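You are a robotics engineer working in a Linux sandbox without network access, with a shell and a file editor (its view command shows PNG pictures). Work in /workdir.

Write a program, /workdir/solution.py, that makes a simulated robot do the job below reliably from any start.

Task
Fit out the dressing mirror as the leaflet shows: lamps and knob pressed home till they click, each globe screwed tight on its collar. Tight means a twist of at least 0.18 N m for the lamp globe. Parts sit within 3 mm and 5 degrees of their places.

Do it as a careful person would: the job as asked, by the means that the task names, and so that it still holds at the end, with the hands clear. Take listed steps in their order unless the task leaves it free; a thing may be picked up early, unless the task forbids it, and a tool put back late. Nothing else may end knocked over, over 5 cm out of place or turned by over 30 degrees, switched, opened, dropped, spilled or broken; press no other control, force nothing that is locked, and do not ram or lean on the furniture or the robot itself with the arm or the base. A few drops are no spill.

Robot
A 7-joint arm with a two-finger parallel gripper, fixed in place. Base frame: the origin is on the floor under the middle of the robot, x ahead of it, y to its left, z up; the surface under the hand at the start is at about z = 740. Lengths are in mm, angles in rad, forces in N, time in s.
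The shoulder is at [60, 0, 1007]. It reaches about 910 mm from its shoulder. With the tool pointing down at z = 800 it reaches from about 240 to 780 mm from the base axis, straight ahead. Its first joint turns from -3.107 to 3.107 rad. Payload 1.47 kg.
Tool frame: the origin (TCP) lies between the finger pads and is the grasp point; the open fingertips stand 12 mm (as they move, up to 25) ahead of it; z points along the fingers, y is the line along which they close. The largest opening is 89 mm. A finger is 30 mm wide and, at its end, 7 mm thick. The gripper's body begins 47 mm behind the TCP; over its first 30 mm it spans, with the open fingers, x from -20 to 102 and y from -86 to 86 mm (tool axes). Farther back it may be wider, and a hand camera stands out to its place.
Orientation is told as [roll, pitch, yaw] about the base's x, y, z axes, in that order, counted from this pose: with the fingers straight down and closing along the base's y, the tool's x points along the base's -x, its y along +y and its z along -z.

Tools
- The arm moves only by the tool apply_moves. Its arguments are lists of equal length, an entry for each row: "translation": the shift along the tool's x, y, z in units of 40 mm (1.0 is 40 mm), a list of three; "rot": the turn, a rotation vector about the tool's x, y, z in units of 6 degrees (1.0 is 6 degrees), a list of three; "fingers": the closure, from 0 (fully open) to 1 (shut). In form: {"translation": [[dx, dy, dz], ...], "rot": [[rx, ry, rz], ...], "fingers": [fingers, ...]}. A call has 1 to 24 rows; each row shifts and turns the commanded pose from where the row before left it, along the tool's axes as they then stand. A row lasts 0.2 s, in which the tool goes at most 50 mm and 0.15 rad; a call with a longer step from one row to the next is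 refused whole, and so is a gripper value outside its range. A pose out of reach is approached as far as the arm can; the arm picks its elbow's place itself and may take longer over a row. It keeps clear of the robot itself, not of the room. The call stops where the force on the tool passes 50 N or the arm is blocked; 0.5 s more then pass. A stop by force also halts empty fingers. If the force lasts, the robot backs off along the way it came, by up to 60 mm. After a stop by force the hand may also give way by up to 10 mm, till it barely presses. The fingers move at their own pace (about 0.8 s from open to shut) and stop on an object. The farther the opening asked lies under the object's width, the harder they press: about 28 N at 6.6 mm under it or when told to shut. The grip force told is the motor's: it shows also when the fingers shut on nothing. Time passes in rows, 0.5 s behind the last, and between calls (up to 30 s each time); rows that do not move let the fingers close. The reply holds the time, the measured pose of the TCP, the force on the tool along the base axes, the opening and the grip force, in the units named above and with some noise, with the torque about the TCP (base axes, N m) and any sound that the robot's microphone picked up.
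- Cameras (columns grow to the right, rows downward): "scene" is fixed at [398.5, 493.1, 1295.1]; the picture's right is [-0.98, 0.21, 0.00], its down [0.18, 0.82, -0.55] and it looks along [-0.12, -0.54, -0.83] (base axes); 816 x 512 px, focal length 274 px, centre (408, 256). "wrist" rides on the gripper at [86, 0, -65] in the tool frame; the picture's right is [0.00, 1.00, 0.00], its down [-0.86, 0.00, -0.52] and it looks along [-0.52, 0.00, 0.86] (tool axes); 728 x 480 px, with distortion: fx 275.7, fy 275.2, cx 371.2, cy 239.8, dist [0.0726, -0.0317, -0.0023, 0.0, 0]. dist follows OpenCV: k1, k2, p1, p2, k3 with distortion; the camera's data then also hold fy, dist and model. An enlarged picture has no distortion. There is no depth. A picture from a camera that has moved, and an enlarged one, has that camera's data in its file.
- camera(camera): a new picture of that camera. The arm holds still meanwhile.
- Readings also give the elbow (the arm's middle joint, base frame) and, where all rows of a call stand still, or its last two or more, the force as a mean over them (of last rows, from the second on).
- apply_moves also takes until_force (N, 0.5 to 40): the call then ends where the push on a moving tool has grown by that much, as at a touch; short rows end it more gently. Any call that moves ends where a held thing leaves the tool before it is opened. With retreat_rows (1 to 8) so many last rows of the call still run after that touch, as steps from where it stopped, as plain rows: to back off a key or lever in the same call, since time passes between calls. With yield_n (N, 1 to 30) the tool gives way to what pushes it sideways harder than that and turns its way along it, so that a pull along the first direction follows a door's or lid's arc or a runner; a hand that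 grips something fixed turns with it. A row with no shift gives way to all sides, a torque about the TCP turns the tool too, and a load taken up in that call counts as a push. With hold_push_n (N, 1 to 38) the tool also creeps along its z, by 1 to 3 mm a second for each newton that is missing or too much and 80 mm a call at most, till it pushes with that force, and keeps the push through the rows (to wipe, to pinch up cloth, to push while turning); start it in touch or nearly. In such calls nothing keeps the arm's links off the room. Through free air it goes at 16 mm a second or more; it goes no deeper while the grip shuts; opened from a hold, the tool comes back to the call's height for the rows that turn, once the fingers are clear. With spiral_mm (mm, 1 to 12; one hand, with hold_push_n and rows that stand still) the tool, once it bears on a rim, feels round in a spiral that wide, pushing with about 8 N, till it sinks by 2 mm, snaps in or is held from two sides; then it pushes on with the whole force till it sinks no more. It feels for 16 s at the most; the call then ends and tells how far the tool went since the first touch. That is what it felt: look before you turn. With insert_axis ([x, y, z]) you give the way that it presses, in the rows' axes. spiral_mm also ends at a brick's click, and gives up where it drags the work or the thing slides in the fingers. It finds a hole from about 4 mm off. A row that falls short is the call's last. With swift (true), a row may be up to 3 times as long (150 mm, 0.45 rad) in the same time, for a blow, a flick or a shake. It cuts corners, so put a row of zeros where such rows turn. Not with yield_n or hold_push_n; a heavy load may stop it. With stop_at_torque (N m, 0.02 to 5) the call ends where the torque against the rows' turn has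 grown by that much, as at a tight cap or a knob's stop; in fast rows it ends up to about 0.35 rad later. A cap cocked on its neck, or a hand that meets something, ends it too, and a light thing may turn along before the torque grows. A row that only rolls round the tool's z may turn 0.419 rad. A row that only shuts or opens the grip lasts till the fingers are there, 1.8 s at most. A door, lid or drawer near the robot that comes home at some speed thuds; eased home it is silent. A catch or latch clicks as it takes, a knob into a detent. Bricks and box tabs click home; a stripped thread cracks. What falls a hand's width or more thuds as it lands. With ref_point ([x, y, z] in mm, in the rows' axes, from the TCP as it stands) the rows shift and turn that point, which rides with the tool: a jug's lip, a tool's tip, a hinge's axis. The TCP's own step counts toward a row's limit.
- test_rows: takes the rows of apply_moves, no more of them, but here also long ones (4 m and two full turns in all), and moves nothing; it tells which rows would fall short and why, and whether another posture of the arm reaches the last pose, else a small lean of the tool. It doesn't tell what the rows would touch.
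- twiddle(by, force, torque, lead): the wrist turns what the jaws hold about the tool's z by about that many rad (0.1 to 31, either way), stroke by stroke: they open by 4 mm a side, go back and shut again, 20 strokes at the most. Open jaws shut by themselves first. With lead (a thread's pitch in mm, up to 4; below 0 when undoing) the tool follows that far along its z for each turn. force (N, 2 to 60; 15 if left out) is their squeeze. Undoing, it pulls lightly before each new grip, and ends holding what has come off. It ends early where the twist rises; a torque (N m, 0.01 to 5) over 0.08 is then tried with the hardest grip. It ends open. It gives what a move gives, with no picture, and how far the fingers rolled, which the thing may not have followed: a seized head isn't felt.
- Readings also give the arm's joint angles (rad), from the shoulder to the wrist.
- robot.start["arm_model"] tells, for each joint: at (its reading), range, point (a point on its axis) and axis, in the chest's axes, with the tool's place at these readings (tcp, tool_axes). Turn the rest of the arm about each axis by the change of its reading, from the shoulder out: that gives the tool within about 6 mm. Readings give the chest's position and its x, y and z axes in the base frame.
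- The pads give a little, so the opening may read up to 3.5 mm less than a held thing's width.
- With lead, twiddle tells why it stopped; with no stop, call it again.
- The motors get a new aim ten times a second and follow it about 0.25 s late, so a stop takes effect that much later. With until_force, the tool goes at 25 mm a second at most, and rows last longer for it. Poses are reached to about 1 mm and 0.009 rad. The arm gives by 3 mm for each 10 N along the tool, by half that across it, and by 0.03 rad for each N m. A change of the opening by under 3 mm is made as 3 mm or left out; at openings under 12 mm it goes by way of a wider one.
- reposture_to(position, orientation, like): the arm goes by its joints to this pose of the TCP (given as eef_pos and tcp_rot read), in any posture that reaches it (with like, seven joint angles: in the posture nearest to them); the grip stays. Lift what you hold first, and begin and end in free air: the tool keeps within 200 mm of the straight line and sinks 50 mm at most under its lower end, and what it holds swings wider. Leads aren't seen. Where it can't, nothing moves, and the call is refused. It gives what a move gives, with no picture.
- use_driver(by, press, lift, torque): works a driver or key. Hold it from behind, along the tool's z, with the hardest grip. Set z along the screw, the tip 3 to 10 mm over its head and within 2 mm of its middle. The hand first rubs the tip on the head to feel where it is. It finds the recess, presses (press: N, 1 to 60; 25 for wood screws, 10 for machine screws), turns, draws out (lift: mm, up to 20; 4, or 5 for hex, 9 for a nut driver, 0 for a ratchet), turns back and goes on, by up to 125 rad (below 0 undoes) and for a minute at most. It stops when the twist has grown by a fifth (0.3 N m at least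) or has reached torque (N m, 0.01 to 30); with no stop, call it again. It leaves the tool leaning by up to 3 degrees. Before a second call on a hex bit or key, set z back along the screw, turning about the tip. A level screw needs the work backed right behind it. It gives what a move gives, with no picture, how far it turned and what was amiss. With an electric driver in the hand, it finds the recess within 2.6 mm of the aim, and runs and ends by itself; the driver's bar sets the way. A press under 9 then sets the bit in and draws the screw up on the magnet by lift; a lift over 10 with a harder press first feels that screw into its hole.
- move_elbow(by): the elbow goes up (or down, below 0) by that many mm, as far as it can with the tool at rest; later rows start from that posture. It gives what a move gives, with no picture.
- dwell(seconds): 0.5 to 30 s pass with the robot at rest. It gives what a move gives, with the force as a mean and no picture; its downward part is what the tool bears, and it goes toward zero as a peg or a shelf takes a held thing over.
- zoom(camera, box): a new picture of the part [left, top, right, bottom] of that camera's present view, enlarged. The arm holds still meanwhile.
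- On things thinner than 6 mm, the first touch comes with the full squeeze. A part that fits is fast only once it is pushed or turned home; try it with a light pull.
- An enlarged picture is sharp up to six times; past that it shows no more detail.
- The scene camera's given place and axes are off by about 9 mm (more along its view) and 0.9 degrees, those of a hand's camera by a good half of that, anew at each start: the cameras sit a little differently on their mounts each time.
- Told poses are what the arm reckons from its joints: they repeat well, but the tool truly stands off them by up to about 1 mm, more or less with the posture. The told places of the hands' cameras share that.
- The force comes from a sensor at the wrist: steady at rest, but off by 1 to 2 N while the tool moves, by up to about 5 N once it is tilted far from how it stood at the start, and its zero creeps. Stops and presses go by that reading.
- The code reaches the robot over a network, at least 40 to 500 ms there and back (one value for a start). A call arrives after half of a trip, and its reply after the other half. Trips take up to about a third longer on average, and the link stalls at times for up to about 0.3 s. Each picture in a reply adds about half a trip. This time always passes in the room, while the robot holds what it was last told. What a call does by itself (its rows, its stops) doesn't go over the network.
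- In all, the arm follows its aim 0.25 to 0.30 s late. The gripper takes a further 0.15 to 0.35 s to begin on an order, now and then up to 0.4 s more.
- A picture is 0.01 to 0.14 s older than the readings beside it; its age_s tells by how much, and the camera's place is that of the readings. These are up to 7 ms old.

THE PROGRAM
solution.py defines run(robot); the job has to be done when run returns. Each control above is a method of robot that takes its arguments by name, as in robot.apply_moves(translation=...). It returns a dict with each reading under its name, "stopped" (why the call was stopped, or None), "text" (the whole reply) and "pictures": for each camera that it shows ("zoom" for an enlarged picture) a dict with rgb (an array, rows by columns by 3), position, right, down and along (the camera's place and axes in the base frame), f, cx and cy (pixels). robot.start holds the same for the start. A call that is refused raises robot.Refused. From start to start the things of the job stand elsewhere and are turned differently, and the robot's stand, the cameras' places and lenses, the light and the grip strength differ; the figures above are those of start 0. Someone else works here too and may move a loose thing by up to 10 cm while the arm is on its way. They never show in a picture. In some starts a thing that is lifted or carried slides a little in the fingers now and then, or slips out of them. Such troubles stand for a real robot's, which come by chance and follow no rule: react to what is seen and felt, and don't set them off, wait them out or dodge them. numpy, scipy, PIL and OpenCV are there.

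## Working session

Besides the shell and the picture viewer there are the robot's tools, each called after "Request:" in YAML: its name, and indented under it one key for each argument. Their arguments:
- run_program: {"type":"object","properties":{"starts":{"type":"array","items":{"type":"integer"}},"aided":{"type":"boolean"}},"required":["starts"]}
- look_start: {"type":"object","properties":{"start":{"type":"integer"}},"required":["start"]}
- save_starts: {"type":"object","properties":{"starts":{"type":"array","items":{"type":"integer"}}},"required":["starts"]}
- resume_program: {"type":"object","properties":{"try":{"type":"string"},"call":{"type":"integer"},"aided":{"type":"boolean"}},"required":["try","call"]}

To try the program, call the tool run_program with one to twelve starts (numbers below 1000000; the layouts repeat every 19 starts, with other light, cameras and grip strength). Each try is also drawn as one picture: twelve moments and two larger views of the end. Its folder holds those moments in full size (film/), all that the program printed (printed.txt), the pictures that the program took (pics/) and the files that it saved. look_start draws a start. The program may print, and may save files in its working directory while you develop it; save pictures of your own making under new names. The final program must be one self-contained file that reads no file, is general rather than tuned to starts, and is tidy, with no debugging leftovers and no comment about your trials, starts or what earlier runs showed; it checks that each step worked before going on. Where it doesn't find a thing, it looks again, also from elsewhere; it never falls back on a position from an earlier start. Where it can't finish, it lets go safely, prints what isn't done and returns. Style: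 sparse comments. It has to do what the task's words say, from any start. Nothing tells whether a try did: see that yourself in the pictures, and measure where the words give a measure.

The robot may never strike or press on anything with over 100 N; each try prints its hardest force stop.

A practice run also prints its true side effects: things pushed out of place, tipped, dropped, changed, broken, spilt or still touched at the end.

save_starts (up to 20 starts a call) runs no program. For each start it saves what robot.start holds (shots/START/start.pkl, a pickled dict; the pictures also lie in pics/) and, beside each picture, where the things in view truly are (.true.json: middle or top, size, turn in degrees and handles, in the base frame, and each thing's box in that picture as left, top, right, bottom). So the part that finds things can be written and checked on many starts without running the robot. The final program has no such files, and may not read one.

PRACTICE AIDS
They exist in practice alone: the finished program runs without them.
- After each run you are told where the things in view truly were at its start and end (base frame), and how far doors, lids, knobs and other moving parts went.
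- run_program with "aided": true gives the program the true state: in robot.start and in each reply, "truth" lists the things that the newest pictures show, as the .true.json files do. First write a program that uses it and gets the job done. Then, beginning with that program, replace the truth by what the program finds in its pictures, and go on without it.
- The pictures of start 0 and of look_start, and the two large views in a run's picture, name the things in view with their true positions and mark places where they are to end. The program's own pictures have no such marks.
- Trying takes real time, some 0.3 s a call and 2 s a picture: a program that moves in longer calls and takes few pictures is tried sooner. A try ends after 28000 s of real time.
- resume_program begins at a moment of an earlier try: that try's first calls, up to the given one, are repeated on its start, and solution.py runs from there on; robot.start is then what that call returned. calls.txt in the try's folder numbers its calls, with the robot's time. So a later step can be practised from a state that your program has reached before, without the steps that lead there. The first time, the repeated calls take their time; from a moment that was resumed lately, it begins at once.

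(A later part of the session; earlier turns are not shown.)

```bash
cd /workdir && cat src/g_world.py src/h_plan.py
```

```text
# ---------------------------------------------------------------- the table

MAP = Sheet((-400, -900), (1000, 900), 2)
BOARD_HALF = (124, 100.5)
TABLE_HUE = np.array([-0.051, 0, 0.005])


def disc(r):
    y, x = np.mgrid[-int(r):int(r) + 1, -int(r):int(r) + 1]
    return (np.hypot(x, y) <= r + 0.01).astype(np.uint8)


def opened(mask, r):
    return cv2.morphologyEx(mask.astype(np.uint8), cv2.MORPH_OPEN, disc(r)) > 0


def patches(mask, least):
    """Outer contours of at least so many cells, largest first."""
    contours = cv2.findContours(mask.astype(np.uint8), cv2.RETR_EXTERNAL, cv2.CHAIN_APPROX_NONE)[0]
    return [c[:, 0] for c in sorted(contours, key=cv2.contourArea, reverse=True) if cv2.contourArea(c) > least]


def hull(shape, points):
    corners = cv2.convexHull(np.round(points).astype(np.int32))
    return cv2.fillConvexPoly(np.zeros(shape, np.uint8), corners, 1) > 0


def commonest_grey(colours):
    bins = np.arange(-0.25, 0.25, 0.004)
    counts = np.histogram2d(*(colours - colours[:, 1:2])[:, ::2].T, [bins, bins])[0]
    red, blue = np.unravel_index(blur(counts, 2.5).argmax(), counts.shape)
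    return np.array([bins[red] + 0.002, 0, bins[blue] + 0.002])


def board_along(points):
    """The board that most of a contour follows."""
    def gaps(x):
        return (np.abs((points - x[:2]) @ turn(x[2] * UP)[:2, :2]) - BOARD_HALF).max(1) + 0.5

    middle = (points.min(0) + points.max(0)) / 2
    fits = [least_squares(gaps, np.r_[middle + shift, angle], loss="cauchy", f_scale=2, x_scale=[1, 1, 0.005])
            for angle in np.arange(0, 180, 15) * DEG for shift in 12 * CORNERS]
    x = min(fits, key=lambda result: result.cost).x
    return Slab(at_height(x, BOARD), x[2], BOARD_HALF)


class World:
    def __init__(self):
        self.frame = None
        self.boards, self.parts = [], []
        self.fitted = [[] for _ in SEATS]
        self.white = np.zeros(3)
        self.top = np.zeros(MAP.shape, bool)
        self.tall = np.full(MAP.shape, RIM + 45, np.float32)

    def seat(self, number, z):
        return self.frame.point(SEATS[number], z)

    def mark(self, number):
        """What shows at a seat: a shape and the height of its origin."""
        kinds = self.fitted[number]
        if "globe" in kinds:
            return SHAPES["globe"], SEATED["globe"]
        return (SPINDLE, SHAFT_TOP) if number == SHAFT else (LIT_SOCKET if len(kinds) > 1 else SOCKET, RIM)

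    def stock(self, kind):
        return [part for part in self.parts if part.kind == kind and len(part.failed) < 5]

    def fitted_parts(self):
        return [Part(kind, self.seat(i, SEATED[kind]), UP) for i, kinds in enumerate(self.fitted) for kind in kinds]

    def mimics(self, part):
        """Whether a find is more likely a socket, or something already fitted, than a loose part."""
        if part.kind == "cup" and self.ground(part.p) != BOARD:
            return True
        sockets = [Part("cup", self.seat(i, DECK + 9), UP) for i in range(SHAFT)] if part.kind == "knob" else []
        return any(part.overlaps(other) for other in sockets + self.fitted_parts()
                   if part.kind not in LAMPS or other.kind != "collar")

    def ground(self, points, margin=0.0):
        z = np.full(points.shape[:-1], TABLE)
        for slab in self.boards + [self.frame] * (self.frame is not None):
            z = np.where(slab.covers(points, margin), slab.centre[2], z)
        return z

    def levels(self, p, size):
        """The heights that a thing near p may rest on."""
        levels = set(self.ground(p + circle(size, 0, 12)[0]))
        if min(norm(self.seat(i, p[2]) - p) for i in range(len(SEATS))) < size + 12:
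            levels |= {DECK + 6, DECK + 12, RIM}
        return levels

    def hides(self, p, eye):
        """Whether the frame stands between a point beside it and the eye."""
        edge = p + (eye - p) * max(DECK - p[2], 0) / (eye[2] - p[2])
        return self.frame.covers(edge, 2) and not self.frame.covers(p)

    def may_hold(self, p):
        cells = MAP.cells(p + circle(22, 0, 8)[0])
        return sample(self.top.view(np.uint8), cells).any() and not (sample(self.tall, cells) > 0).all()

    def chart(self, views):
        """Maps the bare table, the boards on it and whatever else stands there."""
        places = MAP.points(0)
        frame = self.frame.covers(places, 6)
        near = self.frame.covers(places, 260) & ~frame
        unfolded = [(blur(image, 1), covered) for image, covered in (MAP.unfold(view, TABLE) for view in views)]
        self.white = commonest_grey(np.vstack([image[covered & near] for image, covered in unfolded])) - TABLE_HUE
        bare, lit, wood, seen = (np.zeros(MAP.shape, np.float32) for _ in range(4))
        for view, (image, covered) in zip(views, unfolded):
            image = image - self.white
            grey_green = covered & (np.abs(warmth(image) + 0.11) < 0.12) & (image @ [-1, 2, -1] > 0.025)
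            bare += grey_green
            lit += grey_green & (image[..., 1] > np.percentile(view.log[..., 1], 85) - 0.45)
            image, covered = MAP.unfold(view, BOARD)
            wood += covered & (warmth(image - self.white) > 0.3)
            seen += covered
        bare, lit = (opened(x & ~frame, 3) for x in (bare > 0, lit > 0.3 * seen))
        whole = patches(cv2.dilate((lit | frame).astype(np.uint8), disc(6)), 0)[0]
        self.top = cv2.erode(hull(MAP.shape, whole).astype(np.uint8), disc(6)) > 0
        wood = opened((wood > 0.4 * seen) & self.top & ~frame, 2)
        self.boards = [board_along(MAP.low + rim * MAP.cell) for rim in patches(wood, 3000)
                       if wood[hull(MAP.shape, rim)].mean() > 0.5 and radius(MAP.point(rim.mean(0), 0)) < 800]
        known = bare | frame | (self.ground(places) > TABLE)
        outward = places - at_height(SHOULDER, 0)
        distance = norm(outward)
        behind = (distance > 680) & (unit(outward) @ flat(bearing(self.frame.centre)) > 0.8)
        sector = (np.arctan2(outward[..., 1], outward[..., 0]) / DEG + 180).astype(int) % 360
        self.tall[:] = 0
        for rim in patches(opened((self.top | behind) & (seen > 0) & ~known, 8), 2200):
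            patch = hull(MAP.shape, np.vstack([rim, rim + 100 * unit(outward[rim[:, 1], rim[:, 0], :2])])) & ~known
            front = np.full(360, np.inf)
            np.minimum.at(front, sector[patch], distance[patch])
            depth = distance[patch] - minimum_filter1d(front, 7)[sector[patch]]
            self.tall[patch] = TABLE + np.minimum(25 + 2.2 * depth, 260)
        self.top &= seen > 0

    def relief(self, sheet, skip=None):
        """The height of everything known, cell by cell."""
        places = sheet.points(0)
        heights = np.maximum(sample(self.tall, MAP.cells(places)), self.ground(places, 0.3)).astype(np.float32)
        things = [(part.shape, part.p, part.axis) for part in self.parts + self.fitted_parts() if part is not skip]
        if self.frame:
            things += [(SOCKET, self.seat(i, RIM), UP) for i in range(SHAFT)] + [(SPINDLE, self.seat(SHAFT, SHAFT_TOP), UP)]
        for shape, p, axis in things:
            if (sheet.cells(p) > -30).all() and (sheet.cells(p) < np.array(sheet.shape[::-1]) + 30).all():
                points = shape.skin(p, axis, 1 if sheet.cell < 2 else 5)
                np.maximum.at(heights, sheet.index(points), points[:, 2])
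        return heights


# ---------------------------------------------------------------- planning

PITCHES = np.array([0, -12, 12, -25, 25, 38, -35, 50, 60]) * DEG
SEATING_PITCH = {"collar": (-26, 40), "warm": (-26, 67), "daylight": (-26, 67), "globe": (-15, 27), "knob": (-26, 40)}
LAYING_PITCH = (-36, 63)
HOVER = 45.0
REGRASP = 12.0
DRAG = 26.0


def box(low, high, pace):
    """Points on the faces of a box."""
    points = grid(*(np.linspace(a, b, 1 + math.ceil((b - a) / pace)) for a, b in zip(low, high)))
    return points[((points == low) | (points == high)).any(1)]


FINGER = box((-15, 0, 0), (15, 7, 15), 5)
FINGER = np.vstack([FINGER[(FINGER[:, 2] < 15) | (np.abs(FINGER[:, 0]) == 15)], grid([-15, 0, 15], [0, 7], np.arange(20, 66, 7))])
BODY = np.vstack([box((-38, -86, -100), (38, 86, -47), 18), box((38, -48, -95), (102, 48, -54), 18),
                  box((-70, -50, -175), (60, 50, -110), 25)] + [circle(r, z, 36)[0] for r, z in ((110, -205), (131, -247))])


def fingers(opening):
    x, y, back = FINGER.T
    y = opening / 2 + y * (1 + back / 14)
    return np.vstack([np.stack([x, way * y, tip(opening) - back], 1) for way in (-1, 1)])


class Relief:
    """Heights of the surroundings, widened by a margin."""

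    def __init__(self, sheet, heights, margin):
        self.sheet, self.heights = sheet, cv2.dilate(heights, disc(margin / sheet.cell))

    def depth(self, points):
        """How far the deepest of the points lies under the surface."""
        return (self.heights[self.sheet.index(points)] - points[..., 2]).max(-1)


def skyline(world, margin, skip=None):
    sheet = Sheet((-400, -900), (1100, 1000), 4)
    return Relief(sheet, world.relief(sheet, skip), margin)


def close_ups(world, p, margins, skip=None):
    sheet = Sheet(p - 110, p + 110, 0.75)
    heights = world.relief(sheet, skip)
    return [Relief(sheet, heights, margin) for margin in margins]


def strain(p, R, rises=(0, HOVER)):
    """How awkward it is for the arm to come down to a pose; infinite out of reach."""
    return 0.3 * max(min(postures(p + rise * UP, R)[1], default=np.inf) for rise in rises)


def lifted(p, R, excess, clearance):
    """The nearest place over p, within reach if that can be, where the hand is that far clear of everything."""
    places = [p - inward * flat(bearing(p)) for inward in (0, 20, 40, 70, 100)]
    places = [q + max(excess(q, R) + clearance, 0) * UP for q in places]
    return next((q for q in places if len(postures(q, R)[0])), places[0])


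def upright_pitch(axis):
    """The pitch of the hand that stands an axis, given in tool axes, upright."""
    return math.atan2(axis[0], -axis[2])


def aligned(axis, goal):
    across = np.cross(axis, goal)
    return turn(unit(across) * math.atan2(norm(across), axis @ goal))


def regrasps(kind, axis, slack=0):
    """How often a part that is held with this axis has to be laid down and taken anew."""
    pitch = upright_pitch(axis) / DEG
    low, high = SEATING_PITCH[kind]
    if abs(axis[1]) < 0.2 and low - slack <= pitch <= high + slack:
        return 0
    gap = abs(wrap((pitch - np.mean(LAYING_PITCH)) * DEG)) / DEG - np.ptp(LAYING_PITCH) / 2
    return 1 if kind in LAMPS or (gap <= 0 and abs(axis[1]) < 0.2) else 2 + max(gap - 78, 0) / 30


def bare_pin(held, width):
    """How much of a held lamp's lower end stands clear of the fingers, for many places of its middle."""
    edge = np.linspace(-15, 15, 21)
    x, back = np.r_[edge, 0 * edge - 15, 0 * edge + 15], np.r_[0 * edge, edge + 15, edge + 15]
    offsets = np.stack([x, 0 * x + width / 2, tip(width) - back], 1) - held.p[..., None, :]
    along = offsets @ held.axis
    return np.where(norm(offsets) ** 2 - along ** 2 < 14 ** 2, along, 99).min(-1) + held.shape.below(UP)


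def overhang(held, width):
    """How far the fingertips reach past a held part's lower end, for many places of its middle."""
    return held.p @ held.axis + 15 * abs(held.axis[0]) - tip(width) * held.axis[2] - held.shape.below(UP)


def flanks(part, R):
    """Where each of the two fingers would touch a part, in tool axes from its middle."""
    points = part.shape.skin(0, part.axis) @ R
    slack = 1.0 if part.kind == "globe" else 0.2
    sides = [points[y > y.max() - slack] for y in (-points[:, 1], points[:, 1])]
    return np.array([side[np.linspace(0, len(side) - 1, 14).astype(int)] for side in sides])


@dataclass
class Grasp:
    cost: float
    p: np.ndarray
    R: np.ndarray
    width: float
    opening: float

    def above(self, rise):
        way = UP - self.R[2, 1] * self.R[:, 1]
        return self.p + rise * way / way[2]


def attitudes(part):
    """Hand axes in which the fingers can close on a part, each with its cost."""
    slant, facing = tilt(part.axis), heading(part.axis)
    square, all_round = [facing, facing + math.pi], list(np.arange(36) * 10 * DEG)
    if part.kind == "globe":
        sides = square + [side for side in all_round if abs(part.axis @ flat(side + math.pi / 2)) < 0.3]
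        found = [(hand(side, pitch), 0) for side in sides for pitch in PITCHES]
    elif slant < 30 * DEG or slant > 150 * DEG:
        base = aligned(UP, part.axis * np.sign(part.axis[2]))
        found = [(base @ hand(side, pitch), 0) for side in square + all_round for pitch in PITCHES]
    else:
        found = [(hand(side, pitch), 0) for side in square for pitch in [math.pi / 2 - slant - 25 * DEG, *PITCHES]]
        for skew in np.array([0, -15, 15, -28, 28, -40, 40]) * DEG if part.kind in LAMPS else []:
            base = aligned(flat(facing), part.axis)
            found += [(base @ hand(side + math.pi / 2 + skew, pitch), 2 + 8 * skew ** 2) for side in square for pitch in PITCHES]
    for R, cost in found:
        cost += REGRASP * regrasps(part.kind, part.axis @ R) + 2 * R[2, 0] ** 2 + 25 * R[2, 1] ** 2
        cost += 40 * (part.axis @ R[:, 1]) ** 2 * (part.kind == "globe")
        yield R, cost + 4 * sum(norm(rotvec(R.T @ failed)) < 0.3 for failed in part.failed)


def plan_grasp(world, part, like=None, skip=None):
    """The best way to take a part, or None."""
    around = skyline(world, 12, skip or part)
    rooms = list(zip((5.0, 3.5, 2.2, 1.5), close_ups(world, part.p, (5, 2.5, 1.1, 0), skip or part), (0, 1, 3, 7)))
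    options = [(cost + (0 if like is None else 3 * min(norm(rotvec(like.T @ R)), 1)), R) for R, cost in attitudes(part)]
    best = Grasp(np.inf, part.p, DOWN, 0, 0)
    for base, R in sorted(options, key=lambda option: option[0]):
        if base >= best.cost:
            break
        axis, contact = part.axis @ R, flanks(part, R)
        low, high = contact[..., 1].min(), contact[..., 1].max()
        width = high - low
        middle = part.p + R @ [0, (low + high) / 2, 6 - tip(width)]
        base += strain(middle, R)
        if base >= best.cost:
            continue
        way = unit(UP - R[2, 1] * R[:, 1])
        row = middle + np.arange(-26, 26.1, 1.5)[:, None] * np.cross(R[:, 1], way)
        floor = np.maximum(around.depth(row[:, None] + BODY @ R.T) + 6, -14)
        for gap, room, penalty in rooms:
            if base + penalty >= best.cost:
                break
            swept = np.vstack([fingers(width + 2 * gap), fingers(width)]) @ R.T
            rise = np.maximum(room.depth(row[:, None] + swept) + 1.5, floor)
            places = row[:, None] + (rise[:, None] + [0, 1, 2, 4, 6, 8, 10, 13])[..., None] * way / way[2]
            held = Part(part.kind, (part.p - places) @ R, axis)
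            touch = held.p[..., None, None, :] + contact
            inside = np.minimum(15 - np.abs(touch[..., 0]), tip(width) - touch[..., 2])
            share = np.clip(inside / 2, 0, 1).mean(-1).min(-1)
            cost = base + penalty + 5 * (1 - share) + 20 * np.maximum(0.5 - share, 0) + np.where(share < 0.25, np.inf, 0)
            cost += (held.p[..., 0] / (20 if part.kind in LAMPS else 6)) ** 2 + 0.02 * inside.mean((-1, -2))
            if part.kind in LAMPS and not regrasps(part.kind, axis):
                pin = bare_pin(held, width)
                cost += np.where(pin < (14 if tilt(part.axis) < 0.5 else 6.5), REGRASP + 1, 0.5 * np.maximum(9 - pin, 0))
            if part.kind in ("collar", "knob") and regrasps(part.kind, axis) == 1:
                cost += 0.6 * np.maximum(overhang(held, width), 0)
            i = np.unravel_index(cost.argmin(), cost.shape)
            if cost[i] < best.cost and strain(places[i], R) < np.inf:
                best = Grasp(cost[i], places[i], R, width, width + 2 * gap)
    return best if best.cost < np.inf else None


def plan_drag(world, part):
    """How the shut fingertips bear on a hemmed-in part and drag it into the open: (place, axes, shift), or None."""
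    around, (room, bare) = skyline(world, 12, part), close_ups(world, part.p, (1.5, 0), part)
    skin, drags = part.shape.skin(part.p, part.axis), []
    crest = skin[skin[:, 2] > skin[:, 2].max() - 0.3].mean(0)
    for way in map(flat, np.arange(12) * 30 * DEG):
        track = np.linspace(0, DRAG, 6)[:, None, None] * way
        if bare.depth(skin[::17] + track[2:]).max() > 3 or not world.top[MAP.index(part.p + 90 * way)]:
            continue
        grasp = plan_grasp(world, Part(part.kind, part.p + 0.6 * DRAG * way, part.axis), skip=part)
        for side, pitch in grid(np.arange(12) * 30 * DEG, PITCHES):
            R = hand(side, pitch)
            tips = fingers(0) @ R.T
            sole = tips[tips[:, 2] < tips[:, 2].min() + 0.5]
            span = np.ptp(sole @ way)
            p = crest - sole.mean(0) - 0.3 * span * way
            if room.depth(p + tips + track).max() < -3 and around.depth(p + BODY @ R.T + track).max() < -8:
                cost = strain(p, R) + 3 * abs(pitch) - span / 5 + (grasp.cost if grasp else 60)
                drags.append((cost, p, R, DRAG * way))
    cost, *drag = min(drags, key=lambda drag: drag[0], default=[np.inf])
    return drag if cost < np.inf else None


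def shortfall(around, room, p, R, width):
    """How far the hand has to stay above a pose, and be able to open there."""
    swept = np.vstack([fingers(width), fingers(width + 10)])
    return max(0, room.depth(p + swept @ R.T) + 1, around.depth(p + BODY @ R.T) + 6)


def plan_seating(world, held, width, goal, like=None):
    """The hand's pose that brings a held part upright to `goal`, or as near above it as there is room; or None."""
    around, (room,) = skyline(world, 12), close_ups(world, goal, (1,))
    sides = np.arange(24) * 15 * DEG if like is None else [heading(like[:, 0])]
    poses = []
    for side in sides:
        R = hand(side, upright_pitch(held.axis))
        R = aligned(R @ held.axis, UP) @ R
        p = goal - R @ held.p
        rise = shortfall(around, room, p, R, width)
        crowding = max(0, around.depth(p + BODY @ R.T) + 25) / 10
        drawn_back = min(strain(p - 45 * flat(side), R, (70,)), 4)
        wound_up = max(wrap(bearing(p) - side) - 0.4, 0) * (held.kind == "globe")
        poses.append((strain(p, R, (0, 80)) + drawn_back + rise + crowding + wound_up, p + rise * UP, R))
    cost, p, R = min(poses, key=lambda pose: pose[0])
    return (p, R) if cost < np.inf else None


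def unrest(kind, axis):
    """The cost of laying a part down with this axis."""
    slant = tilt(axis) / DEG
    if kind in LAMPS:
        return 4 * max(abs(slant - 90) - 2, 0)
    if kind == "globe":
        return min(2 * slant, REGRASP + max(slant - 78, 0) / 8 + 2 * max(78 - slant, 0))
    return min(2 * slant, 1.6 * REGRASP + 3 * abs(slant - 90), 3 * REGRASP + 3 * (180 - slant))


def free_spots(world, near):
    """Level, roomy places within easy reach, best first."""
    heights = world.relief(MAP)
    rough = (cv2.dilate(heights, disc(2)) - cv2.erode(heights, disc(2)) > 1) | (heights > BOARD + 1) | ~world.top
    room = cv2.distanceTransform((~rough).astype(np.uint8), cv2.DIST_L2, 5) * MAP.cell
    rim = cv2.distanceTransform(world.top.astype(np.uint8), cv2.DIST_L2, 5) * MAP.cell
    places = MAP.points(0)
    merit = (np.minimum(room, 75) + 0.5 * np.minimum(rim, 130) - ((radius(places) - 520) / 22) ** 2
             - 0.03 * norm(places - at_height(near, 0)) - 1000 * (room < 28))
    spots = []
    while len(spots) < 3 and merit.max() > -500:
        cell = np.unravel_index(merit.argmax(), merit.shape)
        spots.append(at_height(places[cell], heights[cell]))
        merit[norm(places - places[cell]) < 70] = -1000
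    return spots


def plan_laying(world, held, width, near, like=None):
    """The hand's pose that lays a held part on a free spot, well placed for the next grasp; or None."""
    axis = unit(held.axis * [1, 0, 1]) if abs(held.axis[1]) < 0.3 else held.axis
    hull_points = np.vstack([fingers(width), BODY]) - held.p

    def harm(pitch):
        R = hand(0, pitch)
        drop = -(hull_points @ R[2]).min() - held.shape.below(R @ axis)
        return unrest(held.kind, R @ axis) + pitch ** 2 + 1.5 * max(drop, 0)

    pitch = min(np.arange(*LAYING_PITCH, 0.5) * DEG, key=harm)
    around, poses = skyline(world, 12), []
    for rank, spot in enumerate(free_spots(world, near if like is None else like[0])):
        room, = close_ups(world, spot, (4,))
        for side in np.arange(12) * 30 * DEG if like is None else [heading(like[1][:, 0])]:
            R = hand(side, pitch)
            if tilt(R @ held.axis) < 20 * DEG and held.kind not in LAMPS:
                R = aligned(R @ held.axis, UP) @ R
            part = Part(held.kind, spot + (held.shape.below(R @ held.axis) + 0.3) * UP, R @ held.axis)
            p = part.p - R @ held.p
            rise = shortfall(around, room, p, R, width)
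            detour = 0.7 * rank if like is None else norm(p - like[0]) / 10
            poses.append((strain(p, R) + rise + rise ** 2 / 4 + detour, p + rise * UP, R, part))
    poses = sorted((pose for pose in poses if pose[0] < np.inf), key=lambda pose: pose[0])[:16]

    def total(pose):
        grasp = plan_grasp(world, pose[3])
        return pose[0] + (grasp.cost if grasp else 100)

    if poses and like is None and tilt(poses[0][3].axis) > 20 * DEG:
        poses.sort(key=total)
    return poses[0][1:3] if poses else None
```

```bash
cd /workdir && cat src/e_shape.py src/f_detect.py
```

```text
# ---------------------------------------------------------------- turned shapes


def circle(r, h, count):
    t = np.arange(count) * math.tau / count
    return np.stack([r * np.cos(t), r * np.sin(t), np.full(count, h)], 1), np.stack([-np.sin(t), np.cos(t), 0 * t], 1)


class Shape:
    """A turned part: a closed (radius, height) profile, and perhaps a clear ball about the origin."""

    def __init__(self, profile, ball=0.0, unseen=()):
        self.profile, self.ball, self.unseen = np.array(profile, float), ball, unseen
        self.size = max(ball, norm(self.profile).max())
        solid = np.zeros((700, 300), np.uint8)
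        if len(profile) > 2:
            cv2.fillPoly(solid, [np.round((self.profile + [0, 35]) * 10).astype(np.int32)], 1)
        self.solid = cv2.erode(solid, np.ones((3, 3), np.uint8)) > 0
        arc = [ball * flat(a)[:2] for a in np.linspace(-1.57, 1.57, 12)] if ball else []
        self.points = np.vstack([np.zeros((1, 3))] + [
            circle(r, h, 1 + round(8 * r))[0] for line in (self.profile, arc) for a, b in zip(line, line[1:])
            for r, h in np.linspace(a, b, 2 + int(1.3 * norm(b - a)))])

    def skin(self, p, axis, every=1):
        return p + self.points[::every] @ basis(axis).T

    def below(self, axis):
        """How far it reaches down from its origin."""
        return max(self.ball, (self.profile @ [norm(axis[:2]), -axis[2]]).max())

    def outline(self, p, axis, eye, pace=2.0):
        """Points and tangents of the edges that show from `eye`."""
        B = basis(axis)
        eye = (eye - p) @ B
        aside, pieces = norm(eye[:2]), []
        for i, ((r, h), (r2, h2)) in enumerate(zip(self.profile, np.roll(self.profile, -1, 0))):
            if r > 0 and i not in self.unseen:
                pieces.append(circle(r, h, max(12, round(math.tau * r / pace))))
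            if r == r2 > 0 and h2 - h > 2.5 and aside > 1.2 * r:
                heights = np.linspace(h + 0.8, h2 - 0.8, max(2, round((h2 - h) / pace)))[:, None]
                for way in (-1, 1):
                    foot = r * flat(heading(eye) + way * math.acos(r / aside))
                    pieces.append((foot + heights * UP, 0 * heights + UP))
        if self.ball:
            share = self.ball / norm(eye)
            ring = circle(self.ball * math.sqrt(1 - share ** 2), self.ball * share, round(math.tau * self.ball / pace))
            pieces.append([x @ basis(unit(eye)).T for x in ring])
        P, T = (np.vstack(x) for x in zip(*pieces))
        ray = P[:, None] + unit(eye - P)[:, None] * np.r_[0.5, 1, 1.5, 2:42:1.5][:, None]
        rows = np.clip(ray[..., 2] * 10 + 350.5, 0, 699).astype(int)
        columns = np.clip(norm(ray[..., :2]) * 10 + 0.5, 0, 299).astype(int)
        shows = ~self.solid[rows, columns].any(1)
        return p + P[shows] @ B.T, T[shows] @ B.T


CAPSULE = Shape([(0, -18.5), (5, -18.5), (6, -17.5), (6, -6.5), (8, -6.5), (8, 1.5), (8, 15.5), (5, 18.5), (0, 18.5)])
SHAPES = {
    "collar": Shape([(13.5, -4), (20, -4), (20, 3.6), (13.5, 4), (12.5, 3), (12.5, -3)], unseen=(0,)),
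    "warm": CAPSULE,
    "daylight": CAPSULE,
    "globe": Shape([(13.2, -25.5), (15.5, -25.5), (15.5, -16.5), (12.4, -16.5), (12.4, -24.7)], ball=23.5),
    "knob": Shape([(0, 3), (3.3, 3), (3.3, -9), (13, -9), (13, 7.5), (11.5, 9), (0, 9)], unseen=(1,)),
    "cup": Shape([(6.5, -14), (12, -14), (12, 0), (6.5, 0)], unseen=(0,)),
}
BALL = Shape([(0, 0)], ball=23.5)
RING = Shape([(0, -4), (20, -4), (20, 3.6), (0, 3.6)])
SOCKET = Shape([(6.35, -10), (12, -10), (12, -1.2), (10.8, 0), (7.35, 0), (6.35, -1)], unseen=(0, 1))
LIT_SOCKET = Shape([(0, -10), (12, -10), (12, -1.2), (10.8, 0), (8, 0), (8, 8), (8, 22), (5, 25), (0, 25)], unseen=(1,))
SPINDLE = Shape([(0, -12), (3, -12), (3, -1), (2, 0), (0, 0)], unseen=(1,))


def trace(view, shape, p, axis, pace=2.0):
    """A shape's edges: their points in space, their pixels and their normals in the picture."""
    P, T = shape.outline(p, axis, view.eye, pace)
    u = view.pixels(P)
    return P, u, unit(view.pixels(P + 0.1 * T) - u)[:, ::-1] * [1, -1]


def evenly(n):
    """Doubled-angle normals, weighted so that every edge direction counts alike."""
    doubled = np.stack([n[:, 0] ** 2 - n[:, 1] ** 2, 2 * n[:, 0] * n[:, 1]], 1)
    weight = 1 / (np.exp(3 * (doubled @ doubled.T - 1)).sum(1) + 1)
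    return doubled * weight[:, None] / max(weight.sum(), 1e-9)


def shows(view, p, size=15):
    return view.inside(view.pixels(p), 0.6 * size * view.scale(p))


def support(views, shape, p, axis):
    """How well the pictures bear the shape's edges out, from about 0 to 1."""
    total, count = 0.0, 5
    for view in views:
        _, u, n = trace(view, shape, p, axis)
        shrink = max(1, round(view.scale(p) / 2.2))
        ok = view.inside(u)
        u = (u[ok] + 0.5) / shrink - 0.5 + grid([-0.6, 0, 0.6], [-0.6, 0, 0.6])[:, None]
        total += ok.sum() * (sample(view.field(shrink), u) * evenly(n[ok])).sum((1, 2)).max()
        count += 0.5 * (ok.sum() + len(ok))
    return total / count


def scan(view, shape, p, axis, reach, least=None):
    """Slides the shape over the picture near p: the best (score, place), or all peaks over `least`."""
    _, u, n = trace(view, shape, p, axis, 1.6)
    shrink = max(1, round(view.scale(p) / 1.3))
    u = (u + 0.5) / shrink - 0.5
    span = math.ceil(reach * view.scale(p) / shrink)
    corner = np.floor(u.min(0)).astype(int) - 2
    size = np.ceil(u.max(0)).astype(int) - corner + 3
    if size.max() > 250:
        return []
    stamp = np.zeros((size[1], size[0], 2), np.float32)
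    np.add.at(stamp, tuple(np.round(u - corner).astype(int).T[::-1]), evenly(n))
    shift = np.float32([[1, 0, span - corner[0]], [0, 1, span - corner[1]]])
    window = cv2.warpAffine(view.field(shrink), shift, tuple(map(int, size + 2 * span)), flags=cv2.INTER_NEAREST)
    score = blur(cv2.matchTemplate(window, stamp, cv2.TM_CCORR), 0.7)
    peaks = (score == cv2.dilate(score, np.ones((13, 13)))) & (score >= (score.max() if least is None else least))
    return [(score[i, j], view.ground(view.pixels(p) + (np.array([j, i]) - span) * shrink, p[2]))
            for i, j in np.argwhere(peaks)[:12]]


def edges(view, u, n, reach):
    """The distance along each normal to the likeliest edge, and its weight."""
    steps = np.arange(-math.ceil(2 * reach) - 2, math.ceil(2 * reach) + 3) / 2
    line = u[:, None] + steps[:, None] * n[:, None]
    strip = sum(sample(view.log, line + k * n[:, None, ::-1] * [1, -1]) for k in (-1, 0, 1)) / 3
    slope, steps = norm(strip[:, 2:] - strip[:, :-2]), steps[2:-2]
    before, here, after = slope[:, :-2], slope[:, 1:-1], slope[:, 2:]
    merit = np.sqrt(here) * (here >= before) * (here > after) * np.exp(-(steps / reach) ** 2)
    best = np.arange(len(u)), merit.argmax(1)
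    offset = steps[best[1]] + (before - after)[best] / np.minimum(4 * (before - 2 * here + after)[best], -1e-6)
    weight = np.minimum(here[best] / 0.06, 1) * (merit[best] > 0.1) * view.inside(u)
    return np.where(weight > 0, offset, 0), weight


def fit(views, shape, p, axis, free_tilt=False, height=0.02, reaches=(2.5, 2, 1.2, 0.8, 0.5, 0.4)):
    """Pulls a shape onto the edges in the pictures; `height` is the stiffness that keeps its z."""
    z = p[2]
    for reach in reaches:
        H = np.diag([1e-3, 1e-3, height, *[1.0 if free_tilt else 1e9] * 3])
        g = np.r_[0, 0, height * (z - p[2]), 0, 0, 0]
        for view in views:
            P, u, n = trace(view, shape, p, axis, 1.2)
            scale = view.scale(p)
            offset, weight = edges(view, u, n, max(reach * scale, 1.2))
            shift = np.stack([((view.pixels(P + d) - u) * n).sum(1) for d in np.eye(3) / 10], 1) * 10 / scale
            J = np.hstack([shift, np.cross(P - p, shift)])
            weight = weight * min(scale / 4, 1) ** 2 / (1 + (offset / max(0.5 * reach * scale, 0.7)) ** 2)
            H += J.T @ (J * weight[:, None])
            g += J.T @ (weight * offset / scale)
        step = np.linalg.solve(H, g)
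        step /= max(1, norm(step[:3]) / 3, norm(step[3:]) / 0.2)
        p, axis = p + step[:3], turn(step[3:]) @ axis
    return p, axis


# ---------------------------------------------------------------- loose parts

LAMPS = ("warm", "daylight")
CORNERS = np.array([[-1, -1], [1, -1], [1, 1], [-1, 1]])
USUAL_SUPPORT = {"collar": 0.62, "warm": 0.36, "daylight": 0.36, "globe": 0.42, "knob": 0.62, "cup": 0.68}
CREDIBLE = 0.68


def fan(*rings):
    return [leaning(angle * DEG, i * math.tau / count) for angle, count in rings for i in range(count)]


EVERY_WAY = fan(*((angle, max(1, round(30 * math.sin(angle * DEG)))) for angle in range(0, 181, 12)))
LAMP_AXES = fan((0, 1), (90, 24), (65, 12), (115, 12))
AXES = {
    "collar": fan((0, 1), (20, 8), (42, 12), (65, 14), (88, 8)),
    "warm": LAMP_AXES,
    "daylight": LAMP_AXES,
    "globe": fan((0, 1), (20, 6), (78, 24), (100, 22), (121, 20), (140, 15), (159, 10), (180, 1)),
    "knob": fan((0, 1), (22, 6), (87, 36), (180, 1)),
    "cup": [UP],
}


@dataclass(eq=False)
class Part:
    kind: str
    p: np.ndarray
    axis: np.ndarray
    score: float = 1.0
    failed: tuple = ()

    @property
    def shape(self):
        return SHAPES[self.kind]

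    @property
    def bottom(self):
        return self.p[2] - self.shape.below(self.axis)

    def spine(self):
        """Points along its middle, and its thickness round them."""
        if self.kind in LAMPS:
            return self.p + np.linspace(-12, 12, 5)[:, None] * self.axis, 8
        return self.p[None], {"collar": 20, "globe": 24, "knob": 13, "cup": 12}[self.kind]

    def overlaps(self, other):
        (a, ra), (b, rb) = self.spine(), other.spine()
        if "cup" in (self.kind, other.kind) and any(x.kind in LAMPS and tilt(x.axis) < 0.5 for x in (self, other)):
            return False
        return norm(a[:, None] - b).min() < max(ra, rb) + 0.25 * min(ra, rb)


def warmth(log):
    return log[..., 0] - log[..., 2]


def tint(view, p, axis):
    """How much warmer a lamp's head looks than its white band."""
    side = unit(np.cross(axis, view.eye - p))
    front = np.cross(side, axis)
    ring = np.array([front * math.cos(a) + side * math.sin(a) for a in np.linspace(-0.9, 0.9, 7)]) * 8
    head, band = (np.median(warmth(sample(view.log, view.pixels(p + ring + np.array(heights)[:, None, None] * axis))))
                  for heights in ((5, 9, 13, 17), (-4, -2.5, -1)))
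    return head - band


def glow(view, p):
    """The share of a ball's rim that looks a little warmer inside than outside, as glass does on the bare table."""
    across = basis(unit(view.eye - p)).T
    inside, outside = (warmth(sample(view.log, view.pixels(p + circle(r, 0, 24)[0] @ across))) for r in (17, 28))
    return (np.abs(inside - outside - 0.15) < 0.07).mean()


def brass(view, p, white):
    """How warm the colour is round p."""
    across = basis(unit(view.eye - p)).T
    patch = np.vstack([circle(r, 0, 2 * r)[0] for r in (3, 6, 8)]) @ across
    return np.median(warmth(sample(view.log, view.pixels(p + patch)) - white))


def likeness(world, views, kind, p, axis):
    """About 1 for a part that is really there."""
    score = support(views, SHAPES[kind], p, axis) / USUAL_SUPPORT[kind]
    if kind == "knob" and abs(axis[2]) < 0.7:
        score *= np.clip(max(brass(view, p, world.white) for view in views) / 0.33, 0.5, 1.25)
    if kind == "globe":
        score *= np.clip(max(support(views, BALL, p, axis) / 0.33, glow(views[0], p) / 0.7), 0.3, 1.1)
    if kind in LAMPS:
        share = max(tint(view, p, axis) / (0.7 if kind == "warm" else -0.25) for view in views)
        score *= np.clip(share, 0.3 + 0.5 * (tilt(axis) < 0.3), 1)
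    return score


def best_views(world, views, p, size):
    def coarseness(view):
        cut = 1 - view.inside(view.pixels(p + circle(1.2 * size, 0, 12)[0])).mean()
        return norm(view.eye - p) / view.f * (1 + 4 * cut)

    return sorted((view for view in views if shows(view, p, size) and not world.hides(p, view.eye)), key=coarseness)[:4]


def guess_poses(view, shape, p, axes, reach, count, head=0):
    """Rough poses near p: one with the first axis, and the likeliest with the others."""
    def ranked(axes):
        found = [(score, q, axis) for axis in axes for score, q in scan(view, shape, p - head * axis, axis, reach)]
        return sorted(found, key=lambda guess: -guess[0])

    finer = [ranked(fan((0, 1), (5.5, 6)) @ basis(axis).T)[0] for _, _, axis in ranked(axes[1:])[:2 * count]]
    guesses = ranked(axes[:1])[:1] + sorted(finer, key=lambda guess: -guess[0])[:count]
    return [(view.eye + unit(q - view.eye) * norm(p - view.eye), axis) for _, q, axis in guesses]


def fit_part(world, views, lead, kind, p, axis):
    """Fits a part, first in the leading picture, and scores it by its looks and by how well it is borne."""
    shape, free = SHAPES[kind], kind != "cup"
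    p, axis = fit([lead], shape, p, axis, free, 1, (2.5, 1.5, 1))
    levels = world.levels(p, shape.size)
    p = max((lead.ground(lead.pixels(p), level + shape.below(axis)) for level in levels),
            key=lambda q: support(views, shape, q, axis))
    part = Part(kind, *fit(views, shape, p, axis, free, 1, (2, 1.5, 1, 0.7, 0.5, 0.4)))
    if kind == "collar" and part.axis[2] < 0:
        part.axis = -part.axis
    skin = shape.skin(part.p, part.axis, 23)
    sunk = (world.ground(skin, -2) - skin[:, 2]).max()
    afloat = min(abs(part.bottom - level) for level in levels)
    part.score = likeness(world, views, kind, part.p, part.axis) - 0.06 * max(max(sunk, afloat) - 3, 0)
    return part


def settle(world, views, kind, p, reach, axes=None, head=0):
    """The best fitting part of that kind whose middle, or the point `head` up its axis, is near p."""
    views, fits = best_views(world, views, p, SHAPES[kind].size), []
    for lead in views[:3 if kind in LAMPS else 1]:
        guesses = guess_poses(lead, SHAPES[kind], p, axes or AXES[kind], reach, 2 if kind in ("collar", "cup") else 3, head)
        fits += [fit_part(world, views, lead, kind, *guess) for guess in guesses]
        if any(part.score > 0.85 for part in fits):
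            break
    return max(fits, key=lambda part: part.score, default=None)


def resettle(world, views, part):
    """A known part as the pictures show it now."""
    found = settle(world, views, part.kind, part.p, 5, [part.axis])
    if found and found.score < 0.95:
        other = settle(world, views, part.kind, part.p, 5, EVERY_WAY if part.kind == "globe" else None)
        if other and other.score > found.score + 0.1:
            return other
    return found


def hints(world, view, allowed):
    """Places in one picture that are worth a closer fit: (strength, kind, place)."""
    found = []
    for u in grid(np.arange(60, view.size[0], 121), np.arange(60, view.size[1], 120)):
        spots = [p for p in view.ground(u + 50 * CORNERS, BOARD) if allowed(p)]
        if spots:
            level = max(np.median(world.ground(np.array(spots))), BOARD - 2)
            for kind, shape, rise in (("collar", SHAPES["collar"], 4), ("globe", SHAPES["globe"], 25.5),
                                      ("globe", BALL, 20), ("knob", SHAPES["knob"], 9), ("cup", SHAPES["cup"], 16)):
                p = view.ground(u, level + rise)
                found += [(score / USUAL_SUPPORT[kind], kind, q)
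                          for score, q in scan(view, shape, p, UP, 64 / view.scale(p), 0.2)]
    shade = warmth(view.log - world.white)
    glassy = cv2.medianBlur((np.abs(blur(shade, 1.5) - 0.1) < 0.055).astype(np.uint8), 11) > 0
    orange = cv2.morphologyEx(shade, cv2.MORPH_CLOSE, disc(3)) > 0.92
    for kind, mask, size in (("warm", shade > 1.05, 9), ("warm", orange, 9), ("daylight", shade < -0.25, 9), ("globe", glassy, 23)):
        depth = cv2.distanceTransform((mask & (view.blind == 0)).astype(np.uint8), cv2.DIST_L2, 5)
        for row, column in np.argwhere((depth == cv2.dilate(depth, np.ones((15, 15)))) & (depth > 2.5)):
            level = world.ground(view.ground([column, row], 756))
            p = view.ground([column, row], level + size)
            if (0.55 if kind == "globe" else 0.28) < depth[row, column] / view.scale(p) / size < 1.2:
                found.append((0.5 + view.log[row, column].max() / 50, kind, p))
    return found


def find_parts(world, views, allowed, known=()):
    """The known parts, and others that the pictures show where `allowed` holds, likeliest first."""
    tried, parts = [(part.kind, part.p) for part in world.fitted_parts()], list(known)
    for _, kind, p in sorted((h for view in views for h in hints(world, view, allowed)), key=lambda h: -h[0]):
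        if not allowed(p) or any(k == kind and norm(q - p) < 6 for k, q in tried):
            continue
        if any(x.score > 0.9 and norm(x.spine()[0] - p).min() < 0.8 * x.spine()[1]
               and x.shape.size >= SHAPES[kind].size - 4 for x in parts):
            continue
        tried.append((kind, p))
        part = settle(world, views, kind, p, 9, head=10 * (kind in LAMPS))
        if part and part.score > CREDIBLE and not world.mimics(part):
            parts.append(part)
    kept = []
    for part in sorted(parts, key=lambda x: -x.score - 0.1 * (x in known) + 0.25 * (x.kind == "knob")):
        if not any(part.overlaps(other) for other in kept):
            kept.append(part)
    return kept
```

```bash
cd /workdir && cat build.py dev/debug.py t0.py t66.py lg.sh sm.sh | head -260; ls runs/051_start108 runs/051_start108/s | head -60
```

```text
import sys, base64, glob, re
opt = dict(a.split('=', 1) for a in sys.argv[1:])
s = ''.join(open(f).read() for f in sorted(glob.glob('/workdir/src/*.py')))
if opt.get('final'):
    s = ''.join(l[4:].replace('  #DEDENT', '') if '#DEDENT' in l else l for l in s.splitlines(True) if '#DEBUG' not in l)
else:
    s += open('/workdir/dev/debug.py').read()
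    s += 'SAVE_VIEWS = %s\nONLY = %s\nSTATE = %r\n' % (opt.get('views', 'True'), opt.get('only', 'None'), opt.get('state') and base64.b64encode(open(opt['state'], 'rb').read()).decode())
if not opt.get('final'): s += 'DROPS = %s\n' % opt.get('drops', '{}')
compile(s, 'solution.py', 'exec'); open('/workdir/solution.py', 'w').write(s)


import pickle, time, os
np.set_printoptions(precision=1, suppress=True, linewidth=250)
DBG = dict(n=0, crops=[], job=None, t0=time.time(), truth=[], views={})
def fmt(x):
    if isinstance(x, (float, np.floating)): return '%.2f' % x
    if isinstance(x, list): return '[' + ' '.join(fmt(y) for y in x) + ']'
    if isinstance(x, Part): return '%s%s t%.0f' % (x.kind, x.p, tilt(x.axis) / DEG)
    return str(x)
def note(*a):
    print('%4.0f #%d' % (DBG['job'].arm.last['clock'] if DBG['job'] else 0, DBG['n']), *[fmt(x) for x in a], file=open('log.txt', 'a'), flush=True)
def debug_view(job, view, reply):
    DBG['n'] += 1; DBG['job'] = job; DBG['truth'] = reply.get('truth') or []
    view.number = DBG['n']
    if SAVE_VIEWS:
        pic = reply['pictures']['zoom']; os.makedirs('v', exist_ok=True)
        pickle.dump(dict(pic, tp=job.arm.p, tR=job.arm.R, width=job.arm.width, mount=job.arm.mount.copy(), truth=DBG['truth'], held=job.held and (job.held.kind, job.held.p, job.held.axis)), open('v/%03d.pkl' % DBG['n'], 'wb'))
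def truth_gap(kind, p):
    T = [t for t in DBG['truth'] if kind in t['name'] and norm(p - t['centre']) < 15]
    return [(np.round(p - t['centre'], 1), t['tilt']) for t in T[:1]]
def debug_fit(job, view, x, tag):
    if x is None: return note(tag, 'no fit')
    if isinstance(x, Part):
        if tag == 'hover': note(tag, x, x.score, likeness(job.world, [view], x.kind, x.p, x.axis), *truth_gap(x.kind, x.p))
        x = x.shape, x.p, x.axis
    sh, p, ax = x; k = 200 / (3.2 * max(sh.size, 16) * view.scale(p))
    im = cv2.resize(view.rgb, None, fx=k, fy=k, interpolation=cv2.INTER_AREA if k < 1 else cv2.INTER_CUBIC)
    for a, b in (view.pixels(sh.outline(p, ax, view.eye, 1.0)[0]) + .5) * k - .5:
        if 0 <= a < im.shape[1] - 1 and 0 <= b < im.shape[0] - 1: im[int(round(b)), int(round(a))] = (0, 255, 0)
    u = (view.pixels(p) + .5) * k
    im = cv2.getRectSubPix(im, (200, 200), (float(np.round(u[0])) - .5, float(np.round(u[1])) - .5))
    cv2.putText(im, '%d %s' % (DBG['n'], tag), (2, 12), 0, 0.45, (255, 0, 0), 1)
    os.makedirs('c', exist_ok=True); cv2.imwrite('c/%03d_%s.png' % (DBG['n'], tag), im[:, :, ::-1])
def debug_stock(job, views, known):
    new = [x for x in job.world.parts if x not in known]; lost = [x for x in known if x not in job.world.parts]
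    if new or lost: note('stock +', *['%s(%d,%d,%d t%d %.2f)' % (x.kind, *x.p, tilt(x.axis) / DEG, x.score) for x in new if x.kind != 'cup' or known], '-', *lost)
def debug_trouble(job):
    note('  at', job.arm.p, job.arm.width, job.arm.last['stopped'], job.arm.last['text'][-160:].replace('\n', ' | ') if job.arm.last['stopped'] else '')
def debug_skip(job, kind, number):
    if kind in job.world.fitted[number]: return True
    DBG['step'] = kind + str(number)
    note('=====', kind, number, 'real %.0f' % (time.time() - DBG['t0']))
    w = job.world
    state = dict(clock=job.arm.last['clock'], mount=job.arm.mount, fitted=w.fitted, white=w.white, top=np.packbits(w.top), tall=w.tall.astype(np.uint16), closure=job.arm.closure,
                 slabs=[(s.centre, s.yaw, s.half) for s in [w.frame] + w.boards], parts=[(x.kind, x.p, x.axis, x.score) for x in w.parts])
    import zlib; os.makedirs('s', exist_ok=True); open('s/%s%d.z' % (kind, number), 'wb').write(zlib.compress(pickle.dumps(state)))
    if ONLY is not None and (kind, number) not in ONLY: return True
def load_state(w, state):
    w.fitted, w.white, w.tall = state['fitted'], state['white'], state['tall'].astype(np.float32)
    w.top = np.unpackbits(state['top'])[:w.top.size].reshape(w.top.shape) > 0
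    w.frame, *w.boards = [Slab(*s) for s in state['slabs']]; w.parts = [Part(*x) for x in state['parts']]
def debug_resume(job):
    DBG['job'] = job
    if DROPS: job.arm.robot = Butterfingers(job.arm.robot)
    if not STATE: return False
    import zlib, base64; state = pickle.loads(zlib.decompress(base64.b64decode(STATE)))
    load_state(job.world, state); job.arm.mount[:] = state['mount']; job.arm.closure = state['closure']
    job.arm.read(job.arm.last); job.arm.aim = job.arm.p, job.arm.R
    return True
def debug_end(job):
    note('end', 'real %.0f' % (time.time() - DBG['t0']))
def debug_reply(reply):
    import traceback
    s = str(reply.get('stopped') or ''); heard = str(reply.get('heard') or '')
    if (s and 'as much as was asked' not in s and 'torque asked' not in s) or (heard and heard != 'snap') or norm(reply['wrist_force']) > 48:
        note('STOP', s[:150], heard, reply['eef_pos'], reply['wrist_force'], reply['width'], [f'{f.name}:{f.lineno}' for f in traceback.extract_stack()[-7:-2]])
class Butterfingers:
    def __init__(s, robot): s.robot = robot; s.count = {}
    def __getattr__(s, n): return getattr(s.robot, n)
    def reposture_to(s, **k):
        reply = s.robot.reposture_to(**k); job = DBG['job']; step = DBG.get('step')
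        if job.held and step in DROPS and not s.count.get(step):
            over = job.world.frame.covers(np.array(reply['eef_pos']), 60)
            if over == DROPS[step] or over:
                s.count[step] = 1; z = [[0, 0, 0]]
                s.robot.apply_moves(translation=z, rot=z, fingers=[max(0, 1 - (job.arm.width + 8) / 89)])
                reply = dict(s.robot.apply_moves(translation=z, rot=z, fingers=[1]), stopped='test: the held thing left the tool')
        return reply
    def apply_moves(s, **k):
        job = DBG['job']; step = DBG.get('step'); z0 = job.arm.p[2]
        lift = job.held and DROPS.get('lift' + str(step)) and not s.count.get(step) and job.arm.width > 10 and len(k['translation']) > 1 and 'until_force' not in k
        if not lift: return s.robot.apply_moves(**k)
        up = np.sum(k['translation'], 0) * 40 @ job.arm.R[2]
        if up < 30: return s.robot.apply_moves(**k)
        s.count[step] = 1; n = DROPS['lift' + step]; z = [[0, 0, 0]]
        s.robot.apply_moves(**{a: b[:n] for a, b in k.items()})
        s.robot.apply_moves(translation=z, rot=z, fingers=[max(0, 1 - (job.arm.width + 8) / 89)])
        return dict(s.robot.apply_moves(translation=z, rot=z, fingers=[1]), stopped='test: the held thing left the tool')
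import pickle,json,glob,time,sys,os
np_mods='a_base b_arm c_view d_frame e_shape f_detect g_world h_plan i_job'.split()
exec(''.join(open(f'src/{n}.py').read() for n in np_mods if os.path.exists(f'src/{n}.py')))
np.set_printoptions(precision=2, suppress=True, linewidth=170)
def save(n, ims, cols=2, size=(728, 480)):
    ims = [cv2.resize(i['rgb'] if isinstance(i, dict) else i, size, interpolation=cv2.INTER_AREA) for i in ims]
    while len(ims) % cols: ims.append(ims[0]*0)
    cv2.imwrite(n, np.vstack([np.hstack(ims[i:i+cols]) for i in range(0, len(ims), cols)])[:, :, ::-1])
RUNS={0:'018',2:'018',5:'019',9:'019',12:'019',13:'019',16:'019',4:'019'}
def data(s): return pickle.load(open(f'runs/{RUNS[s]}_start{s}/views.pkl','rb'))
def start(s): return pickle.load(open(f'shots/{s}/start.pkl','rb'))
def overlay(v, items, k=1, im=None):
    im = cv2.resize(v.rgb, None, fx=k, fy=k, interpolation=cv2.INTER_CUBIC) if im is None else im
    for sh,p,ax,*lab in items:
        for x,y in (v.pixels(sh.outline(p,ax,v.eye,0.7)[0])+.5)*k-.5:
            if 0<=x<im.shape[1]-1 and 0<=y<im.shape[0]-1: im[int(round(y)),int(round(x))]=(0,255,0)
        if lab:
            u=v.pixels(p)*k; cv2.putText(im,lab[0],(int(u[0])-20,int(u[1])),0,0.45,(255,0,0),1)
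    return im
def crop(v, sh, p, ax, size=200, lab=''):
    k=size/(2.6*sh.size*v.scale(p)); im=overlay(v,[(sh,p,ax)],k); u=(v.pixels(p)+.5)*k
    im=cv2.getRectSubPix(im,(size,size),(float(u[0]),float(u[1]))); cv2.putText(im,lab,(2,12),0,0.45,(255,0,0),1); return im
def truth(L):
    T={}
    for v in L:
        for t in v['truth']: T[(t['name'],tuple(t['centre']))]=t
    return list(T.values())
def calib(s, verbose=False, use=None):
    L=data(s); mount=np.zeros(7); V=[View(v,mount) for v in L]
    fr,q=spot_frame(V[0]); use=use or (range(5) if s in (5,12) else range(len(V)))
    for reach in (20,6):
        S=sight_sockets([V[i] for i in use],fr,[(SOCKET,RIM)]*6,reach); fr,m=adjust(fr,S,mount)
    if verbose: print(s,round(q,2),fr.centre,round(fr.yaw/DEG-90,1),[(t['centre'],t['yaw']) for t in L[0]['truth'] if 'frame' in t['name']],mount,len(m),np.percentile(m,[50,90,100]))
    return L,V,fr,mount

def world(s):
    L,V,fr,mount=calib(s); W=World(); W.frame=fr; W.chart(V[:4]+V[8:]); return L,V,W
import zlib
exec(open('dev/debug.py').read().replace('np.set_printoptions','#'))
def note(*a): print(*[fmt(x) for x in a])
SAVE_VIEWS=False
def debug_fit(*a): pass
class Rb:
    Refused=Exception
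    def __init__(s,n): s.start=start(n%19)
def state(run,name):
    S=pickle.loads(zlib.decompress(open(f'runs/{run}/s/{name}.z','rb').read())); job=Job(Rb(int(run.split('start')[1]))); load_state(job.world,S); job.arm.mount[:]=S['mount']; return job
def view(run,n,mount=None):
    d=pickle.load(open(f'runs/{run}/v/{n:03d}.pkl','rb')); v=View(d,d['mount'] if mount is None else mount); v.d=d
    for finger in np.split(fingers(d['width']), 2): v.blind |= hull(v.blind.shape, v.pixels(d['tp'] + finger @ d['tR'].T))
    return v
def relief_picture(W,name='my/o.png'):
    h=W.relief(MAP); im=cv2.applyColorMap(np.clip((h-735)*2,0,255).astype(np.uint8),cv2.COLORMAP_TURBO); im[~W.top]//=2
    im=np.ascontiguousarray(im.transpose(1,0,2)[::-1,::-1]); cv2.imwrite(name,im); return im
from t0 import *
def debug_stock(*a): pass
cases=[(114,[142]),(114,[143,144]),(114,range(147,157)),(114,range(159,166)),(107,[123,124]),(107,range(127,137)),(107,range(139,146)),(101,[120,121]),(101,range(124,134)),(101,[150,151]),(101,range(154,164)),(112,[145]),(112,range(131,142)),(115,range(190,201)),(110,[128,129]),(103,[123,124])]
for s,ns in cases[int(sys.argv[1])::2]:
    run=f'051_start{s}'; job=state(run,'knob6'); W=job.world; W.parts=[x for x in W.parts if x.kind=='cup']; t=time.time()
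    job.restock([view(run,n) for n in ns],True)
    print(s,ns,[fmt(x)+' %.2f'%x.score for x in W.parts if x.kind!='cup'],'%.0fs'%(time.time()-t),flush=True)
#!/bin/bash
# lg.sh run from-pattern [n]
awk -v p="$2" 'index($0,p){f=1} f' runs/$1/log.txt | sed 's/the force on the tool changed by as much as was asked; the commanded pose now lies on the row.s line, as far along as the tool got/F/; s/the commanded pose is now the measured one//; s/array//' | cut -c1-${4:-190} | head -${3:-80}
#!/bin/bash
# compact summary of a run's log
python3 - "$@" <<'P'
import sys,re
for r in sys.argv[1:]:
    print('#####',r); out=''
    for l in open(f'/workdir/runs/{r}/log.txt'):
        w=l.split()
        if len(w)<3 or not w[1].startswith('#'): continue
        k=w[2]; rest=' '.join(w[3:])
        if k=='=====': out+=f'\n{w[0]}s {w[1]} {w[3]}{w[4]}:'
        elif k=='grasp': out+=' g(t%.0f c%.0f p%.0f)'%tuple(float(x) for x in re.search(r'\] (\S+) cost (\S+) pitch (\S+)',l).groups())
        elif k=='TROUBLE': out+=f' !!{w[1]} {rest[:60]}!!'
        elif k=='REFUSED': out+=' REF'
        elif k=='lay': out+=' lay'+('*' if w[3]=='True' else '')
        elif k=='touch': out+=' touch'+rest
        elif k=='gone': out+=' gone-'+w[3]
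        elif k=='frame' and out: out+=' frame'
        elif k=='insert': m=re.search(r'room (\S+) depth (\S+)',l); out+=' ins%.0f/%.0f'%(float(m[2]),float(m[1]))+('*' if 'True' in l else '')
        elif k=='wobble': out+=' WB%.0f'%float(w[4])
        elif k=='spiral': out+=' SP%.0f'%float(w[4])
        elif k=='press': out+=' P'+w[3]+('' if 'snap' in l else '-NOSNAP')
        elif k=='inspect': out+=' i%.2f@%d'%(float(w[4]),float(w[5]))
        elif k=='seat': out+=' s'+w[-1][1:]+(lambda d:'(%.1f)'%d if d>1.2 else '')(sum(float(x)**2 for x in re.search(r'\[(.*)\]',l)[1].split())**.5)
        elif k=='twiddle': out+=' tw'+re.search(r"rolled': ([^,]*)",l)[1][:5]
        elif k=='end': out+='\n'+l.strip()
        elif k.isupper(): out+=' '+k
    print(out)
P
runs/051_start108:
c
calls.txt
film
film.png
log.txt
pics
printed.txt
s
solution.py
v

runs/051_start108/s:
collar0.z
collar1.z
collar2.z
collar3.z
collar4.z
collar5.z
daylight4.z
daylight5.z
globe0.z
globe1.z
warm0.z
warm1.z
warm2.z
warm3.z
```

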